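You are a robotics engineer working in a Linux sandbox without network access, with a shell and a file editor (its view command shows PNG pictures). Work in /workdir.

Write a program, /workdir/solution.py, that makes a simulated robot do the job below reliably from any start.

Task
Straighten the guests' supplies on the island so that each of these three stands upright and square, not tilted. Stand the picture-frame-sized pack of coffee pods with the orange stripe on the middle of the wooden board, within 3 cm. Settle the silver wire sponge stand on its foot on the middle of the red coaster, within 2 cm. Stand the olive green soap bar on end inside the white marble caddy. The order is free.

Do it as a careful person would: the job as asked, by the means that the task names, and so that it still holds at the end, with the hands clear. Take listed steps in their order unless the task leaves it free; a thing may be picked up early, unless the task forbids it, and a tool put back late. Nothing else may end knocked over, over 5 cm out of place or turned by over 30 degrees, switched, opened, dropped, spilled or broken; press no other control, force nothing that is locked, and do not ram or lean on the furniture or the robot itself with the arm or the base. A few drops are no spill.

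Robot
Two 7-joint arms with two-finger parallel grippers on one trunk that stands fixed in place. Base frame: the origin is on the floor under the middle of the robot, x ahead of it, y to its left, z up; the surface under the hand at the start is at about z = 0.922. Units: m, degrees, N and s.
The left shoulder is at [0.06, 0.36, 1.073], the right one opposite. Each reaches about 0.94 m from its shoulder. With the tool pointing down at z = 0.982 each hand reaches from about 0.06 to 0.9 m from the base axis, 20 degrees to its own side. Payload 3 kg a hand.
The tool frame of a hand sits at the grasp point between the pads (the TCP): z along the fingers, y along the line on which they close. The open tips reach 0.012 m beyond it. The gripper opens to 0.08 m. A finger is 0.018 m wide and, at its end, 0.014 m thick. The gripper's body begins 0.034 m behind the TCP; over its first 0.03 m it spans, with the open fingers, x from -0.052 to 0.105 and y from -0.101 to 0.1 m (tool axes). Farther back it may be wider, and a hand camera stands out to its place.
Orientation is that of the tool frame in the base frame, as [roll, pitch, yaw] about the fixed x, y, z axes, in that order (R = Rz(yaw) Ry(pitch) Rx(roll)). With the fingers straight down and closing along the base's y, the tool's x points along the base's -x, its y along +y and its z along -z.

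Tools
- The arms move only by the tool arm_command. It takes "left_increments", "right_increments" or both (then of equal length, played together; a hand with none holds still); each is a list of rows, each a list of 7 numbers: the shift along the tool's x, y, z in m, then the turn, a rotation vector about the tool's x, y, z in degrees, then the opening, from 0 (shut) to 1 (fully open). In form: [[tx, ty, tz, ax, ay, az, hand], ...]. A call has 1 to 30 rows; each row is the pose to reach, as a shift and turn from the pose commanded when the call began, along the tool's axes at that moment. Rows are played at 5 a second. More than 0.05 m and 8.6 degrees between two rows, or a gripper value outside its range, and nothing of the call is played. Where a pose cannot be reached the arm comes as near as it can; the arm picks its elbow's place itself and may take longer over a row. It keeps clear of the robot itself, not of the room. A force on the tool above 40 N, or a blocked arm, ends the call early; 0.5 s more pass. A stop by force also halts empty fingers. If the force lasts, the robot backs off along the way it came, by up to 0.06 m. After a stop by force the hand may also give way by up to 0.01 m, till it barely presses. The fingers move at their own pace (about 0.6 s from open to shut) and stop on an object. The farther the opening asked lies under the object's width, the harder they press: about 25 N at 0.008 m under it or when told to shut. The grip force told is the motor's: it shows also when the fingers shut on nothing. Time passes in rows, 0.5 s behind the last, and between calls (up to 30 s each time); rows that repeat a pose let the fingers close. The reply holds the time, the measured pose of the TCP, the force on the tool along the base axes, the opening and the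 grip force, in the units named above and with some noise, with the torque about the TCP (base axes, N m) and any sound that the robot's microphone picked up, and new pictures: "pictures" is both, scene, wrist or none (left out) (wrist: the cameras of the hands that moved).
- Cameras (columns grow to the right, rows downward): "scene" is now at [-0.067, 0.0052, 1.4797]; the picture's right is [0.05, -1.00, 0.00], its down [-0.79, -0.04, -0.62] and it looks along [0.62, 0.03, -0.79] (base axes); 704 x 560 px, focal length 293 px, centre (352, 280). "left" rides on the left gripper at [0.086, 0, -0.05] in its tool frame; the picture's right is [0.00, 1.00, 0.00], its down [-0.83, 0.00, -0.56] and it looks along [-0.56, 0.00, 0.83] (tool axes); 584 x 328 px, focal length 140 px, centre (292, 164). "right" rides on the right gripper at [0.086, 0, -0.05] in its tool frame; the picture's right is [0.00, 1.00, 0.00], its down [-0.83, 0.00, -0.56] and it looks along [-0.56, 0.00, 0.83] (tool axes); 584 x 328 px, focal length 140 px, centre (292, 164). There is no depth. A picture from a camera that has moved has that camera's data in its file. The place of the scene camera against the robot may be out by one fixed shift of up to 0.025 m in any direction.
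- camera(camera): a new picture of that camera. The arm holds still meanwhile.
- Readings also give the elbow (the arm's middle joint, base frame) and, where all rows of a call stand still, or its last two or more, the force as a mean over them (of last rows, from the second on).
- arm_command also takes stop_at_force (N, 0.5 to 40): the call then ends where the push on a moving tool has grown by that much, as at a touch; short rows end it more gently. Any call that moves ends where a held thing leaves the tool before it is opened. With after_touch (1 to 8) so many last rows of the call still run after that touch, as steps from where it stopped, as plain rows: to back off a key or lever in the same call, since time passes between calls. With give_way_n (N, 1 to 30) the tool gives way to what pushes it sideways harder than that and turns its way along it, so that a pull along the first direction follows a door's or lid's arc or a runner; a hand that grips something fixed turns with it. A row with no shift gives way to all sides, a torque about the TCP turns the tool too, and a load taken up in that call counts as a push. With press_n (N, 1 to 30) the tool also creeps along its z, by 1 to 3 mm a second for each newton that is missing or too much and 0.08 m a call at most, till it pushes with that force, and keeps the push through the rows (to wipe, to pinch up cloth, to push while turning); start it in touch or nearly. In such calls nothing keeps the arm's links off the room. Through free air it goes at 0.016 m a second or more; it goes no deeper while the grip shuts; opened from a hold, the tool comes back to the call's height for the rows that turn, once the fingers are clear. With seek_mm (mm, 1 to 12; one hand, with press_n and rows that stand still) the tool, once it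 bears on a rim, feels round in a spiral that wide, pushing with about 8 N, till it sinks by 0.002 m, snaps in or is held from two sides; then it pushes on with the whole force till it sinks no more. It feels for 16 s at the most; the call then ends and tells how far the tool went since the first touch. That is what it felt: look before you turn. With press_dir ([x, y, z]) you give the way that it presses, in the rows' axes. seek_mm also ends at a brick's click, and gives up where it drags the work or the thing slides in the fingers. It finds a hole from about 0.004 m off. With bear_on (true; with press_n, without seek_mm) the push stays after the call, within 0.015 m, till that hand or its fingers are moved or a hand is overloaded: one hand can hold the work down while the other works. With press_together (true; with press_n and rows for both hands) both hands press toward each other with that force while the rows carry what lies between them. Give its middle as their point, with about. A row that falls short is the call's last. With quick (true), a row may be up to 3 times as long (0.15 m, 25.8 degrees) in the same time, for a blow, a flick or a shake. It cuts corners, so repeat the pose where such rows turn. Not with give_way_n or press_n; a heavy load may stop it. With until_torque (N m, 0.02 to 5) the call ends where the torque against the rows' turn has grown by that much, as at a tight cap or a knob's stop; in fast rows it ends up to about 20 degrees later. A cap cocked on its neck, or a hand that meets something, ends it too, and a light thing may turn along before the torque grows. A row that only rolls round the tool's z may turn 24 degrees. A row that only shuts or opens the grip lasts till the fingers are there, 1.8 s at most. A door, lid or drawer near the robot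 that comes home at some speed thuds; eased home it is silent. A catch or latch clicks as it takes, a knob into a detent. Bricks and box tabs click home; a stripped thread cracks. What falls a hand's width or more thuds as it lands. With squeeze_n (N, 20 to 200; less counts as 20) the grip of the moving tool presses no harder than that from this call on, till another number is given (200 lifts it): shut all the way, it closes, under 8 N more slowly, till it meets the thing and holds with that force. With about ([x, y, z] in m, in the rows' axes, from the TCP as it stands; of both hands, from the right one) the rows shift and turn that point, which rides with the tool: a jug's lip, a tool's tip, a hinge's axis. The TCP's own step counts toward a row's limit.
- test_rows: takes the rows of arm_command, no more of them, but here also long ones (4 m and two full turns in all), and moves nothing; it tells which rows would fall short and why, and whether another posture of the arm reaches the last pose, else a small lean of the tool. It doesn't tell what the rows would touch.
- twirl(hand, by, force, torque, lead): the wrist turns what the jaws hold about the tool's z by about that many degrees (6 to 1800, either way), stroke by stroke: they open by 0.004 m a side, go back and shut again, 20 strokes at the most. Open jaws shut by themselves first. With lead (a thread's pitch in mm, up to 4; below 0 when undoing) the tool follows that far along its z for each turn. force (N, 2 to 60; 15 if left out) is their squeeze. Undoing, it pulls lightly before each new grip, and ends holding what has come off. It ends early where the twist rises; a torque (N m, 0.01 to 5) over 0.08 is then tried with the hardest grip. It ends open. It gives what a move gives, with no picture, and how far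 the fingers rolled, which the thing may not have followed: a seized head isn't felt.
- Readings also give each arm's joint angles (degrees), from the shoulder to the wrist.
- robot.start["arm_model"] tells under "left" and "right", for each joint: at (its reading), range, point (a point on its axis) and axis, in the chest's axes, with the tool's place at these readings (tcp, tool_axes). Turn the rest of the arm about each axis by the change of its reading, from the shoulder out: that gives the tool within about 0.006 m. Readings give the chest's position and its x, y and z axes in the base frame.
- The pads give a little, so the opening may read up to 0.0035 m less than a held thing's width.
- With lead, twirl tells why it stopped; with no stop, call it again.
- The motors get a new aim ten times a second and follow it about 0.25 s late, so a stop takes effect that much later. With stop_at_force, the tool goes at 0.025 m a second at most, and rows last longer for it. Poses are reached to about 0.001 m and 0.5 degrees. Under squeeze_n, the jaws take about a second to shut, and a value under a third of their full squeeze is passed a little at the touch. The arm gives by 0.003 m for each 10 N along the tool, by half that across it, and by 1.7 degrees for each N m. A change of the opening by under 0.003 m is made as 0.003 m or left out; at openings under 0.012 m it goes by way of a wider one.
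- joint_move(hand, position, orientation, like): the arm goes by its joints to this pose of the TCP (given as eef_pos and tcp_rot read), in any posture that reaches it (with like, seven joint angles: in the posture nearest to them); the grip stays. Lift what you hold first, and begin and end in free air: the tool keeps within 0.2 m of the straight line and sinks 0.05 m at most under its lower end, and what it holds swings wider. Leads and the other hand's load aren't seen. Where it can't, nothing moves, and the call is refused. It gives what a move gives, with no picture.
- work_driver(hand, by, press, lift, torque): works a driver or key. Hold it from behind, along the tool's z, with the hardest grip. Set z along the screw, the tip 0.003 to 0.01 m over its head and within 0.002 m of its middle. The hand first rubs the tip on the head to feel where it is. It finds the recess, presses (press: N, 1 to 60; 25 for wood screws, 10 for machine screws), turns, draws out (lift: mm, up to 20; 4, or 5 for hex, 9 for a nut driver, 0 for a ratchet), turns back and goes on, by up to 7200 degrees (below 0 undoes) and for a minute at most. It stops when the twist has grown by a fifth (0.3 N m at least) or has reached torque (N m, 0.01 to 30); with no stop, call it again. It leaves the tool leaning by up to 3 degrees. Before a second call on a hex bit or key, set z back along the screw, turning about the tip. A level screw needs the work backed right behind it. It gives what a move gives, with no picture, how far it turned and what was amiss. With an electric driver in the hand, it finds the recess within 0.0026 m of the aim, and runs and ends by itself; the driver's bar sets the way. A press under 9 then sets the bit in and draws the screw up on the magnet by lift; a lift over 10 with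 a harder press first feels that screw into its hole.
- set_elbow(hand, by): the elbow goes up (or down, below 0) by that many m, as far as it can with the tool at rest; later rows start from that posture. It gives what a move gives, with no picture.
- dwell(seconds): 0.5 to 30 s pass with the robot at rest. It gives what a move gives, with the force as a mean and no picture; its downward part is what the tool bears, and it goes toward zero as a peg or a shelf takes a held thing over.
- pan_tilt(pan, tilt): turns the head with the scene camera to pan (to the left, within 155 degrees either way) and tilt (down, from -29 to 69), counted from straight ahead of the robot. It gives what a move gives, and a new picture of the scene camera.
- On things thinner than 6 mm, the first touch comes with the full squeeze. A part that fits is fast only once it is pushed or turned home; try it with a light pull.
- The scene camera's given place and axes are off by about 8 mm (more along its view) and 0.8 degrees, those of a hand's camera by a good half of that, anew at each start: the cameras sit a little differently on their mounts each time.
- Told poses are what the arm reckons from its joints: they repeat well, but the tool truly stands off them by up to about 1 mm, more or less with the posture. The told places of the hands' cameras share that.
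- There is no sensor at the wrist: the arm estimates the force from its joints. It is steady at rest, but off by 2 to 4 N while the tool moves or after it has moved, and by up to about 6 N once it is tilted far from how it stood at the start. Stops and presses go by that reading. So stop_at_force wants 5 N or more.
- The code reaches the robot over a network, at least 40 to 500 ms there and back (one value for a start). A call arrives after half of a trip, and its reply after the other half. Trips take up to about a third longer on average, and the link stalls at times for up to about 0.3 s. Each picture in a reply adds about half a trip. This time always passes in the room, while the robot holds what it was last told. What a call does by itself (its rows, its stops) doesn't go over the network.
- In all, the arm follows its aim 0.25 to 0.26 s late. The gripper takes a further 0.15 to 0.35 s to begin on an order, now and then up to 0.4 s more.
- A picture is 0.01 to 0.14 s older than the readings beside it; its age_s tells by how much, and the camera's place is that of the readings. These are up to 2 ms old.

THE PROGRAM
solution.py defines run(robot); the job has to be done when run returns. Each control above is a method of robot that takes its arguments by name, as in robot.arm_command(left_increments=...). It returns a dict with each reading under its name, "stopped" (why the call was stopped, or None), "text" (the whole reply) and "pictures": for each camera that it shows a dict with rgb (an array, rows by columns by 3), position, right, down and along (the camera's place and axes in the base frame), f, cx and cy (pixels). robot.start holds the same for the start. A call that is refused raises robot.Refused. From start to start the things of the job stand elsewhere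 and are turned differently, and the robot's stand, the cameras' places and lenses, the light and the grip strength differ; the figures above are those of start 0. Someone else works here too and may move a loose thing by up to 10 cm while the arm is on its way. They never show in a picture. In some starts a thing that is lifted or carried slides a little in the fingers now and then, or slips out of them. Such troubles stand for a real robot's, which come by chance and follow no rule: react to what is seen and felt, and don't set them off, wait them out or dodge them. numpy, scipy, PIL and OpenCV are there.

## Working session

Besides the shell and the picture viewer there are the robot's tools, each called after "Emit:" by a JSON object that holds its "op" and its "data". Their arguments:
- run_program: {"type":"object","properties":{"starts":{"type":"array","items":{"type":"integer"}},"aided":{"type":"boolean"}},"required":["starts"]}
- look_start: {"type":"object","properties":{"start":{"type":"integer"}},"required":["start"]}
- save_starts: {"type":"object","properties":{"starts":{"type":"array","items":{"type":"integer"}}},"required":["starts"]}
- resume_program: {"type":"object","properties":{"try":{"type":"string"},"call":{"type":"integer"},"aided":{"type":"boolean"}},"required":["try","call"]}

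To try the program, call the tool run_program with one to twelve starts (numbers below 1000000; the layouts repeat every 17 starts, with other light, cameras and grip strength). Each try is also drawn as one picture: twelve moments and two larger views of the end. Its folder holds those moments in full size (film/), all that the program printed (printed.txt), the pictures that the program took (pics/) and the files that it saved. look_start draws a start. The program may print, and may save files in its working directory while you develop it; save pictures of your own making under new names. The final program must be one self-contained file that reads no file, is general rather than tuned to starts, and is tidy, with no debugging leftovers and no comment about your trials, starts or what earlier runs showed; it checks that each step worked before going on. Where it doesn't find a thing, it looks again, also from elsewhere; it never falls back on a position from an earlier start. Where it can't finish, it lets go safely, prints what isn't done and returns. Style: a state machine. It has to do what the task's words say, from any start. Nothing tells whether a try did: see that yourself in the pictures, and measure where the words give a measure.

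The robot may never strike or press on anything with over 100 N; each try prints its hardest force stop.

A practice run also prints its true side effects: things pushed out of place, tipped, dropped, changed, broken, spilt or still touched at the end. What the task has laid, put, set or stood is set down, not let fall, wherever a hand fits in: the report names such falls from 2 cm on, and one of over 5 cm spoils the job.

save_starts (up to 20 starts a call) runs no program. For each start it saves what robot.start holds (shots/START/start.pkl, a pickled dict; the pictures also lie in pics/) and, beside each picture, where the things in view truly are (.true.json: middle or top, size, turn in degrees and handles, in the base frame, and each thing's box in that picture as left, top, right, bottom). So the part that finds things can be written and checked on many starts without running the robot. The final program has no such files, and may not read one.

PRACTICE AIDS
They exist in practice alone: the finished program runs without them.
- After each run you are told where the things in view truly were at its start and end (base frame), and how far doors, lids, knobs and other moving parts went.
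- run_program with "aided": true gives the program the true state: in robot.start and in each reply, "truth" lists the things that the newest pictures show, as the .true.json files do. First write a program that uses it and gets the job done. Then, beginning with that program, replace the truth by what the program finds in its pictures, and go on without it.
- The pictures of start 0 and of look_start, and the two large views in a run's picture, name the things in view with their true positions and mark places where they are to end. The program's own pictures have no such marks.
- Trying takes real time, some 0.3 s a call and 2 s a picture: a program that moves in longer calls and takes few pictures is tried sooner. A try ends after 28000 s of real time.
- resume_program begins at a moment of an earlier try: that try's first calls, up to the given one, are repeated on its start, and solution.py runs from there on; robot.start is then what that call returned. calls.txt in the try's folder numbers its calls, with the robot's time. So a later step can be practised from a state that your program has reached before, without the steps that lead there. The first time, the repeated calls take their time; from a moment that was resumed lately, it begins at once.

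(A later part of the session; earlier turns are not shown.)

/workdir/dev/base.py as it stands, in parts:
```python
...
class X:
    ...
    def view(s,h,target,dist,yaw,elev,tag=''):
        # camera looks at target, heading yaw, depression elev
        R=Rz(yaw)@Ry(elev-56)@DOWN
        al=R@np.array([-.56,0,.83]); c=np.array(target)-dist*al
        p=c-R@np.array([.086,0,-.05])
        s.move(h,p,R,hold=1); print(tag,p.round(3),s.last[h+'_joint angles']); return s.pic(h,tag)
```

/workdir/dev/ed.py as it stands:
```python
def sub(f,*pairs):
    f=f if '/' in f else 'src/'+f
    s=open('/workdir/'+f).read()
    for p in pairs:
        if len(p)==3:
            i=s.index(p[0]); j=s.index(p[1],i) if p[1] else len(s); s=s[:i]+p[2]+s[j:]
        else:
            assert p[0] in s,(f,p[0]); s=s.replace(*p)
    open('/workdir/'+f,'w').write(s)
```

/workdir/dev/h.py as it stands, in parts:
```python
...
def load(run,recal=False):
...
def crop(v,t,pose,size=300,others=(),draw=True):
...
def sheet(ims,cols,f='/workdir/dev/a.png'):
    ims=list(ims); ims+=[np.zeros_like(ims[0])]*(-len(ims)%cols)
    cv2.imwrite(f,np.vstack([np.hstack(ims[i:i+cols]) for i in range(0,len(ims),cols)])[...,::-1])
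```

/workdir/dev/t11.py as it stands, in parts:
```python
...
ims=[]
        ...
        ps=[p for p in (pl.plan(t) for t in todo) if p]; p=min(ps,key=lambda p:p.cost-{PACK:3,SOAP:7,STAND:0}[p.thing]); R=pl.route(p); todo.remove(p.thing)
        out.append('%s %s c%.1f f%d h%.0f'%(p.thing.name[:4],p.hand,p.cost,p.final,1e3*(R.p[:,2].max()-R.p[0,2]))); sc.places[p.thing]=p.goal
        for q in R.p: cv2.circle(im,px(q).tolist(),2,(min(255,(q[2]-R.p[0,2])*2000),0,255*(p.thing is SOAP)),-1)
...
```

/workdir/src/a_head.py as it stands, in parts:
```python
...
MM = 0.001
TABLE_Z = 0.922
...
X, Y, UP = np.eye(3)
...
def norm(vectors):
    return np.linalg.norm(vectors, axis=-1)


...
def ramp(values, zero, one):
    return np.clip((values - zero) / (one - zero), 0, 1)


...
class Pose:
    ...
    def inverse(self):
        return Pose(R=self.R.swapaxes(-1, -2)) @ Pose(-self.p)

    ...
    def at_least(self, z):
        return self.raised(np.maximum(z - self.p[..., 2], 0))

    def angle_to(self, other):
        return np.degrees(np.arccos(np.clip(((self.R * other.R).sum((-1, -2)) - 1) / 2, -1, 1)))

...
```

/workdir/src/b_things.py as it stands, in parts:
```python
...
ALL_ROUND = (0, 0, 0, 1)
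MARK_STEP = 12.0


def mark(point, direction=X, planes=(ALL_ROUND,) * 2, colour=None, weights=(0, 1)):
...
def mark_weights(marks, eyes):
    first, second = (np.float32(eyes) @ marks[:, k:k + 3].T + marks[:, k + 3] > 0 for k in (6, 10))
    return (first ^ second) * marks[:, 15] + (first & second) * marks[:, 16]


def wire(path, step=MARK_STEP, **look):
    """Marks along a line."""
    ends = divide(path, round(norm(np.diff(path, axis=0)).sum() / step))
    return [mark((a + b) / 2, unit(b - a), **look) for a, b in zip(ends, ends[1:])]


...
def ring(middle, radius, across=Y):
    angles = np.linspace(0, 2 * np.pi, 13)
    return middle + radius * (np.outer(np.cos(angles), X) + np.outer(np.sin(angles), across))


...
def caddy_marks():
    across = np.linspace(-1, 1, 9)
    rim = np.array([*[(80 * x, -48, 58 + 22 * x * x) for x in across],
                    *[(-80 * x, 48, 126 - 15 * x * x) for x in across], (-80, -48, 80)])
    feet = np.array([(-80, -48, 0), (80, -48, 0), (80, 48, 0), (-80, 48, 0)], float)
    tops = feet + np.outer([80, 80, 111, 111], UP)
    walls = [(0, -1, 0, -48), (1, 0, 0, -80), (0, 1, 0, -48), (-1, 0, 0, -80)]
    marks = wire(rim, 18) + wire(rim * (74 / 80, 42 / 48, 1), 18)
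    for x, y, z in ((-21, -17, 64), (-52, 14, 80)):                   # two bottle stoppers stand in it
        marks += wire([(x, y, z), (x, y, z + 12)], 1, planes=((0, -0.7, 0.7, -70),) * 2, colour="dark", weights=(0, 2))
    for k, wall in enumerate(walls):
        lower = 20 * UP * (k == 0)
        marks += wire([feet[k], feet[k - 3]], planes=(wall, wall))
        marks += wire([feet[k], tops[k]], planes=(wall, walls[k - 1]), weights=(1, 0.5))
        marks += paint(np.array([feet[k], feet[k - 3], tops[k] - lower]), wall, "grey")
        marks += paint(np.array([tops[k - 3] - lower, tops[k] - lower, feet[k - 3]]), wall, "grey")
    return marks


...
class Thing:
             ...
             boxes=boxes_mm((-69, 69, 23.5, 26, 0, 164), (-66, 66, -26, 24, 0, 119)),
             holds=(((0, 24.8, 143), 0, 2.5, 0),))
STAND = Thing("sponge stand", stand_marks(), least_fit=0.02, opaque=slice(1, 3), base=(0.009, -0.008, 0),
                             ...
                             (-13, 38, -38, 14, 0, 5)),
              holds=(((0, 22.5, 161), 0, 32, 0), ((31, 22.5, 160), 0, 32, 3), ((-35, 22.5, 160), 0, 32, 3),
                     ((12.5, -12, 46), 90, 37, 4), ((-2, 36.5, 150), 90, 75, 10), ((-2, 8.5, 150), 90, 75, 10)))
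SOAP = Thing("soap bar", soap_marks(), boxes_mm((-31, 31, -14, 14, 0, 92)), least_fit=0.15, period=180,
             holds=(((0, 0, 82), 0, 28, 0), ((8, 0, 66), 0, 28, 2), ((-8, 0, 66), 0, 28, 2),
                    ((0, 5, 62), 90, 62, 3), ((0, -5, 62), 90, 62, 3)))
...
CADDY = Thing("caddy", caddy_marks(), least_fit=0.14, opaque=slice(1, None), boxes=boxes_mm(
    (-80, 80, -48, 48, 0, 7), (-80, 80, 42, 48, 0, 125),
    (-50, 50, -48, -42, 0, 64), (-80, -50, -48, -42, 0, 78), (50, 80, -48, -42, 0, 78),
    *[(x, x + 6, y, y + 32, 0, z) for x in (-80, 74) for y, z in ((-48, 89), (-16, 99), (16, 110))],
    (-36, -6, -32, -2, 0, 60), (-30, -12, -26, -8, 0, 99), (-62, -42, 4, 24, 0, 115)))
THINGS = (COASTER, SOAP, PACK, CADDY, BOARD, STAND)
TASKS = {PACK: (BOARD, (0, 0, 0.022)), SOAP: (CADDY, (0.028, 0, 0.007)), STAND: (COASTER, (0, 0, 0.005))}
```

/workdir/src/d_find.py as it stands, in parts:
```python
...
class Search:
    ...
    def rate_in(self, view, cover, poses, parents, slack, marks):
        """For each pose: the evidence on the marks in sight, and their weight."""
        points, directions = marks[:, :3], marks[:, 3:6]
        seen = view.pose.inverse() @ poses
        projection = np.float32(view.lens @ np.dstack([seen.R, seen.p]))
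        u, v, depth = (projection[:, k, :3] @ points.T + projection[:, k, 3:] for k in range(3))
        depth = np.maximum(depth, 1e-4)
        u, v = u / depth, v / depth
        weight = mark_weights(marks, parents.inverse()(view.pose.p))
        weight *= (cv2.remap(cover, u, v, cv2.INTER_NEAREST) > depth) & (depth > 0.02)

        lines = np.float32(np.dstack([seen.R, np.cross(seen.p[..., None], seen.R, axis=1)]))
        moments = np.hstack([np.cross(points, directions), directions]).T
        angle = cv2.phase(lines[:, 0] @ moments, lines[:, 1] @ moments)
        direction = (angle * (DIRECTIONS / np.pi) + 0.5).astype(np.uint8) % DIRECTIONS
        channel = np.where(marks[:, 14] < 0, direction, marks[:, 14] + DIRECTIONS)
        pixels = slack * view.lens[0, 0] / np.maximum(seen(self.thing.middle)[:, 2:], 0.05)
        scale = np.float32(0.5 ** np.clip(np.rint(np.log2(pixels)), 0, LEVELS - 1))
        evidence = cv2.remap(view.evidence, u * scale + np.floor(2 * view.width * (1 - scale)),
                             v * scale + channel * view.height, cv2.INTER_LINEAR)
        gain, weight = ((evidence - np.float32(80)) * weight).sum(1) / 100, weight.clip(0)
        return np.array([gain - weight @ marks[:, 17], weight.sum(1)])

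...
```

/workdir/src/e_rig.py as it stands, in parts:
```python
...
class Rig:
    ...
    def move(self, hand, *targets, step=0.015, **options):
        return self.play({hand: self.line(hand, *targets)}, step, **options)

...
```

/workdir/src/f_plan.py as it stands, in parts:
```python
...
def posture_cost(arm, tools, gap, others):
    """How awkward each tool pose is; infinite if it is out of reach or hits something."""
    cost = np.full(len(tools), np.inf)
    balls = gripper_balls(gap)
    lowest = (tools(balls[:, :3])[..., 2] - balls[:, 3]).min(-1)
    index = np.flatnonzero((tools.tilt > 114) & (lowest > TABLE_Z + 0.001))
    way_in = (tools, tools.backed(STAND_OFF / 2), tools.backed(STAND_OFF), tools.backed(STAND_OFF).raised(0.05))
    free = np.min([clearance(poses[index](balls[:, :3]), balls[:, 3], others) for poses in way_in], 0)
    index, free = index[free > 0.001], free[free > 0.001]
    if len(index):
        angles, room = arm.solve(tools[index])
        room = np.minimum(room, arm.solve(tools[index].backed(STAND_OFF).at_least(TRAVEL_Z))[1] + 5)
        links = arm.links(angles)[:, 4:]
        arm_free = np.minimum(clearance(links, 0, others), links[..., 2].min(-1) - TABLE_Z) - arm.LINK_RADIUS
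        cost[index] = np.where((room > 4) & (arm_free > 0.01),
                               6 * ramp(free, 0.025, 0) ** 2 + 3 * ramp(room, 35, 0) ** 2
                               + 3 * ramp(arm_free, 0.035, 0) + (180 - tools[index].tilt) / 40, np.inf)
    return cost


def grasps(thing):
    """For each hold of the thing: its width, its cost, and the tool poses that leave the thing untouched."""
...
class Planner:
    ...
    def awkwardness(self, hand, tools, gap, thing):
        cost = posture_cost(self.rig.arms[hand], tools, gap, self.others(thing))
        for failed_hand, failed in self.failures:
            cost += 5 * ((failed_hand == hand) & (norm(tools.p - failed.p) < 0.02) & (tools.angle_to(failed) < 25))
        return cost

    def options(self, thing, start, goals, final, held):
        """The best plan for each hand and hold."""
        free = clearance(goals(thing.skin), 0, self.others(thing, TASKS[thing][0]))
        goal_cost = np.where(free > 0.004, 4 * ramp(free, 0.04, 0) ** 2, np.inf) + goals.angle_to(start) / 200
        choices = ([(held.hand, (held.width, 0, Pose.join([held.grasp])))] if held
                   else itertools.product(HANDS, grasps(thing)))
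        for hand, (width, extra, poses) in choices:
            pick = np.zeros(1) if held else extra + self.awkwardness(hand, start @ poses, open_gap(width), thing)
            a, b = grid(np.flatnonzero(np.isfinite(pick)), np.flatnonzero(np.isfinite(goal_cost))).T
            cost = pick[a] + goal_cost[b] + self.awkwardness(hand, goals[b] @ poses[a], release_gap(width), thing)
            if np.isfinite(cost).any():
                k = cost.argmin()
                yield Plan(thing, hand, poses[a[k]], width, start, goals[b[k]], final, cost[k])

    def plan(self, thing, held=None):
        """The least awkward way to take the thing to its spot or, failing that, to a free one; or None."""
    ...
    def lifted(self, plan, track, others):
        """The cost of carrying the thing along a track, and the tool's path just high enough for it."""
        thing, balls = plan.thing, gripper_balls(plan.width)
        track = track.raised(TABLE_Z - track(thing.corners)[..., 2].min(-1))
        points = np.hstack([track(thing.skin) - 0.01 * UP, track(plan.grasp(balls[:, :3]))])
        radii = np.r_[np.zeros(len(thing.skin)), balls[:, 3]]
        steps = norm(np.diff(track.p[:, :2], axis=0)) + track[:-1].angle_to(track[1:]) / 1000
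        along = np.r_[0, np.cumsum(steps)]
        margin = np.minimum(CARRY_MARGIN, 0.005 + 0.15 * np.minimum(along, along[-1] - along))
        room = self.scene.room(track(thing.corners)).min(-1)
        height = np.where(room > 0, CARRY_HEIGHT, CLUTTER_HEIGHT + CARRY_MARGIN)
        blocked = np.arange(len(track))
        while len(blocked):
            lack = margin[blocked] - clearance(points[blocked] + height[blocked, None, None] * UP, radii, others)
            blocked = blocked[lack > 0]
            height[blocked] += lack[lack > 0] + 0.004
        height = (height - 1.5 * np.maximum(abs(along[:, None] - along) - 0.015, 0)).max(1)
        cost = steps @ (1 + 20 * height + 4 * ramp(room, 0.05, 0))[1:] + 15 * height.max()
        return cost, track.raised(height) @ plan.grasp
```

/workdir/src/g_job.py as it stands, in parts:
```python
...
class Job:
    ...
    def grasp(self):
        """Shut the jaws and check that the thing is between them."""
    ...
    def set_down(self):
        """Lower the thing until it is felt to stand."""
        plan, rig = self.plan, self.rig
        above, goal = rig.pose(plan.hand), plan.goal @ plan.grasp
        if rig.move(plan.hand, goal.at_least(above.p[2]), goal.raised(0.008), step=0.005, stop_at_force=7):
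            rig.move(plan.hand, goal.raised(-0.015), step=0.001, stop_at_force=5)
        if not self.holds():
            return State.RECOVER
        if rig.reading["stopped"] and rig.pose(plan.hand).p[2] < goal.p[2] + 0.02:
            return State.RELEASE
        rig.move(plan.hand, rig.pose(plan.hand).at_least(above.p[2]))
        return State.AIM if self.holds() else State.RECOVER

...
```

View /workdir/dev/a.png

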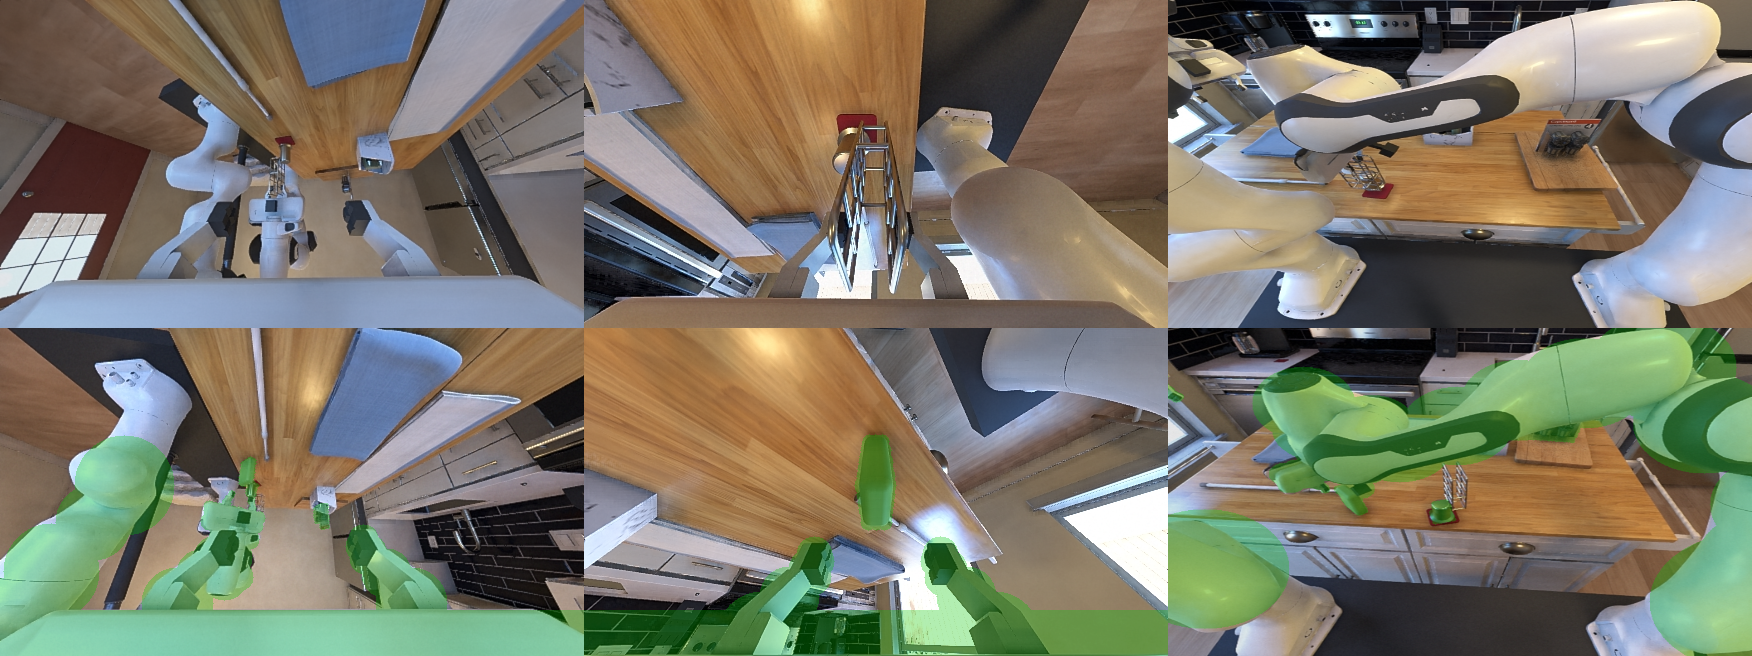

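```bash
cd /workdir && python - <<'E'
exec(open('/workdir/dev/ed.py').read())
sub('d_find.py',('''        weight = mark_weights(marks, parents.inverse()(view.pose.p))
''','''        eyes = parents.inverse()(view.pose.p)
        weight = mark_weights(marks, eyes)
'''),('''        return np.array([gain - weight @ marks[:, 17], weight.sum(1)])''','''        sharpness = ramp(view.lens[0, 0] * MM / norm(eyes - self.thing.middle), 0.15, 0.38)
        return sharpness * [gain - weight @ marks[:, 17], weight.sum(1)]'''))
sub('b_things.py',("(0, 24.8, 143)","(0, 24.8, 136)"),("((0, 22.5, 161), 0, 32, 0)","((-2, 22.5, 155), 0, 32, 0), ((-2, 22.5, 163), 0, 32, 1)"),
 ("holds=(((0, 0, 82), 0, 28, 0), ((8, 0, 66), 0, 28, 2), ((-8, 0, 66), 0, 28, 2),","holds=(((12, 0, 64), 0, 28, 0), ((-12, 0, 64), 0, 28, 0), ((8, 0, 72), 0, 28, 1.5), ((-8, 0, 72), 0, 28, 1.5), ((0, 0, 82), 0, 28, 3),"),
 ("    *[(x, x + 6","THINGS =","""    *[(x, x + 6, y, y + 24, 0, 102 + y / 3) for x in (-80, 74) for y in range(-48, 48, 24)],
    *[(x - r, x + r, y - r, y + r, 0, top - under) for x, y, top in STOPPERS for r, under in ((6, 0), (13, 20))]))
"""),
 ("    for x, y, z in ((-21","    for k, wall","""    for x, y, top in STOPPERS:
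        marks += wire([(x, y, top - 35), (x, y, top - 23)], 1, planes=((0, -0.7, 0.7, -70),) * 2,
                      colour="dark", weights=(0, 2))
"""),("MARK_STEP = 12.0\n","MARK_STEP = 12.0\nSTOPPERS = ((-21, -17, 99), (-52, 14, 115))          # the tips of the two that stand in the caddy\n"))
sub('f_plan.py',('''    lowest = (tools(balls[:, :3])[..., 2] - balls[:, 3]).min(-1)
    index = np.flatnonzero((tools.tilt > 114) & (lowest > TABLE_Z + 0.001))
''','''    middles = tools(balls[:, :3])
    lowest = (middles[..., 2] - balls[:, 3]).min(-1)
    off_trunk = np.min([(norm((middles - arm.points[0] * (1, side, 1))[..., :2]) - balls[:, 3]).min(-1) - keep
                        for side, keep in ((1, 0.1), (-1, 0.16))], 0)        # its own shoulder and the other
    index = np.flatnonzero((tools.tilt > 114) & (lowest > TABLE_Z + 0.001) & (off_trunk > 0))
'''),("    return cost\n\n\ndef grasps","    return cost + 3 * ramp(off_trunk, 0.1, 0) ** 2\n\n\ndef grasps"),
 ('        for failed_hand, failed in','    def options','''        failed = sum((norm(tools.p - pose.p) < 0.02) & (tools.angle_to(pose) < 25)
                     for its_hand, pose in self.failures if its_hand == hand)
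        return np.where(failed < 3, cost + 4 * failed, np.inf)

'''),("- 0.01 * UP","- 0.015 * UP"))
sub('g_job.py',('''        rig.move(plan.hand, rig.pose(plan.hand).at_least(above.p[2]))
''','''        self.planner.failures.append((plan.hand, goal))
        rig.move(plan.hand, rig.pose(plan.hand).at_least(above.p[2]))
'''))
sub('dev/t11.py',("out.append('%s %s","out.append(str((p.grasp.p*1e3).round()[::2])+'%.0f '%(180-p.grasp.tilt)+'%s %s"))
E
cat > dev/t13.py <<'E'
exec(open('/workdir/dev/h.py').read())
V,rig=load('005_start20'); ims=[]
marks=[]
for x,y,top in STOPPERS:
    for r,u in ((6,0),(13,20),(13,50)): marks+=wire(ring((x,y,top-u),r),5)
T=Thing('x',marks+caddy_marks(),CADDY.boxes*[.8,.8,1],0)
for i in (11,14,40,46,49,1): ims.append(crop(V[i],T,V[i].truth[CADDY],500))
sheet(ims,3)
E
python dev/t13.py;  export OMP_NUM_THREADS=1 OPENBLAS_NUM_THREADS=1; python dev/t11.py 0 > /tmp/o0 2>&1 & python dev/t11.py 1 > /tmp/o1 2>&1; wait; cat /tmp/o0 /tmp/o1
```

```text
{'pack of pods': 6, 'soap bar': 6, 'sponge stand': 11}
005_start17 ['[  0. 136.]10 pack left c2.9 f1 h59', '[ -2. 155.]0 spon left c2.1 f1 h39', '[ 0. 82.]0 soap left c14.1 f1 h110'] 14
005_start19 ['[  0. 136.]0 pack right c2.2 f1 h59', '[ -2. 155.]10 spon right c4.4 f1 h59', '[ 0. 82.]10 soap right c18.7 f1 h141'] 15
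005_start21 ['[  0. 136.]0 pack right c6.4 f1 h129', '[ -2. 155.]0 spon left c2.5 f1 h39', '[ 0. 82.]0 soap left c12.6 f1 h100'] 14
005_start26 ['[  0. 136.]0 pack left c3.2 f1 h76', '[ -2. 155.]0 spon left c3.7 f1 h42', '[ 0. 82.]0 soap left c13.4 f1 h110'] 15
005_start28 ['[  0. 136.]0 pack right c5.8 f1 h118', '[ -2. 155.]0 spon left c3.5 f1 h41', '[ 0. 82.]0 soap left c13.3 f1 h111'] 14
005_start31 ['[  0. 136.]20 pack left c3.7 f1 h59', '[ -2. 155.]0 spon left c2.2 f1 h40', '[ 0. 82.]0 soap left c13.5 f1 h106'] 17
{'pack of pods': 6, 'soap bar': 6, 'sponge stand': 11}
005_start18 ['[  0. 136.]10 pack left c2.8 f1 h59', '[ -2. 155.]0 spon left c2.8 f1 h38', '[ 0. 82.]0 soap left c13.2 f1 h110'] 15
005_start20 ['[  0. 136.]0 pack right c2.3 f1 h59', '[ -2. 155.]10 spon left c3.0 f1 h38', '[ 0. 82.]0 soap left c13.1 f1 h109'] 13
005_start24 ['[  0. 136.]0 pack right c2.2 f1 h59', '[ -2. 155.]0 spon left c2.8 f1 h40', '[ 0. 82.]0 soap left c13.3 f1 h109'] 12
005_start27 ['[  0. 136.]0 pack right c2.4 f1 h59', '[ -2. 155.]0 spon right c2.4 f1 h38', '[ 0. 82.]0 soap left c13.4 f1 h108'] 15
005_start29 ['[  0. 136.]0 pack right c2.4 f1 h59', '[ -2. 155.]0 spon left c2.0 f1 h38', '[ 0. 82.]20 soap left c14.7 f1 h109'] 15
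005_start33 ['[ -2. 155.]0 spon left c3.0 f1 h40', '[  0. 136.]0 pack right c2.4 f1 h59', '[ 0. 82.]0 soap left c13.5 f1 h111'] 18
```

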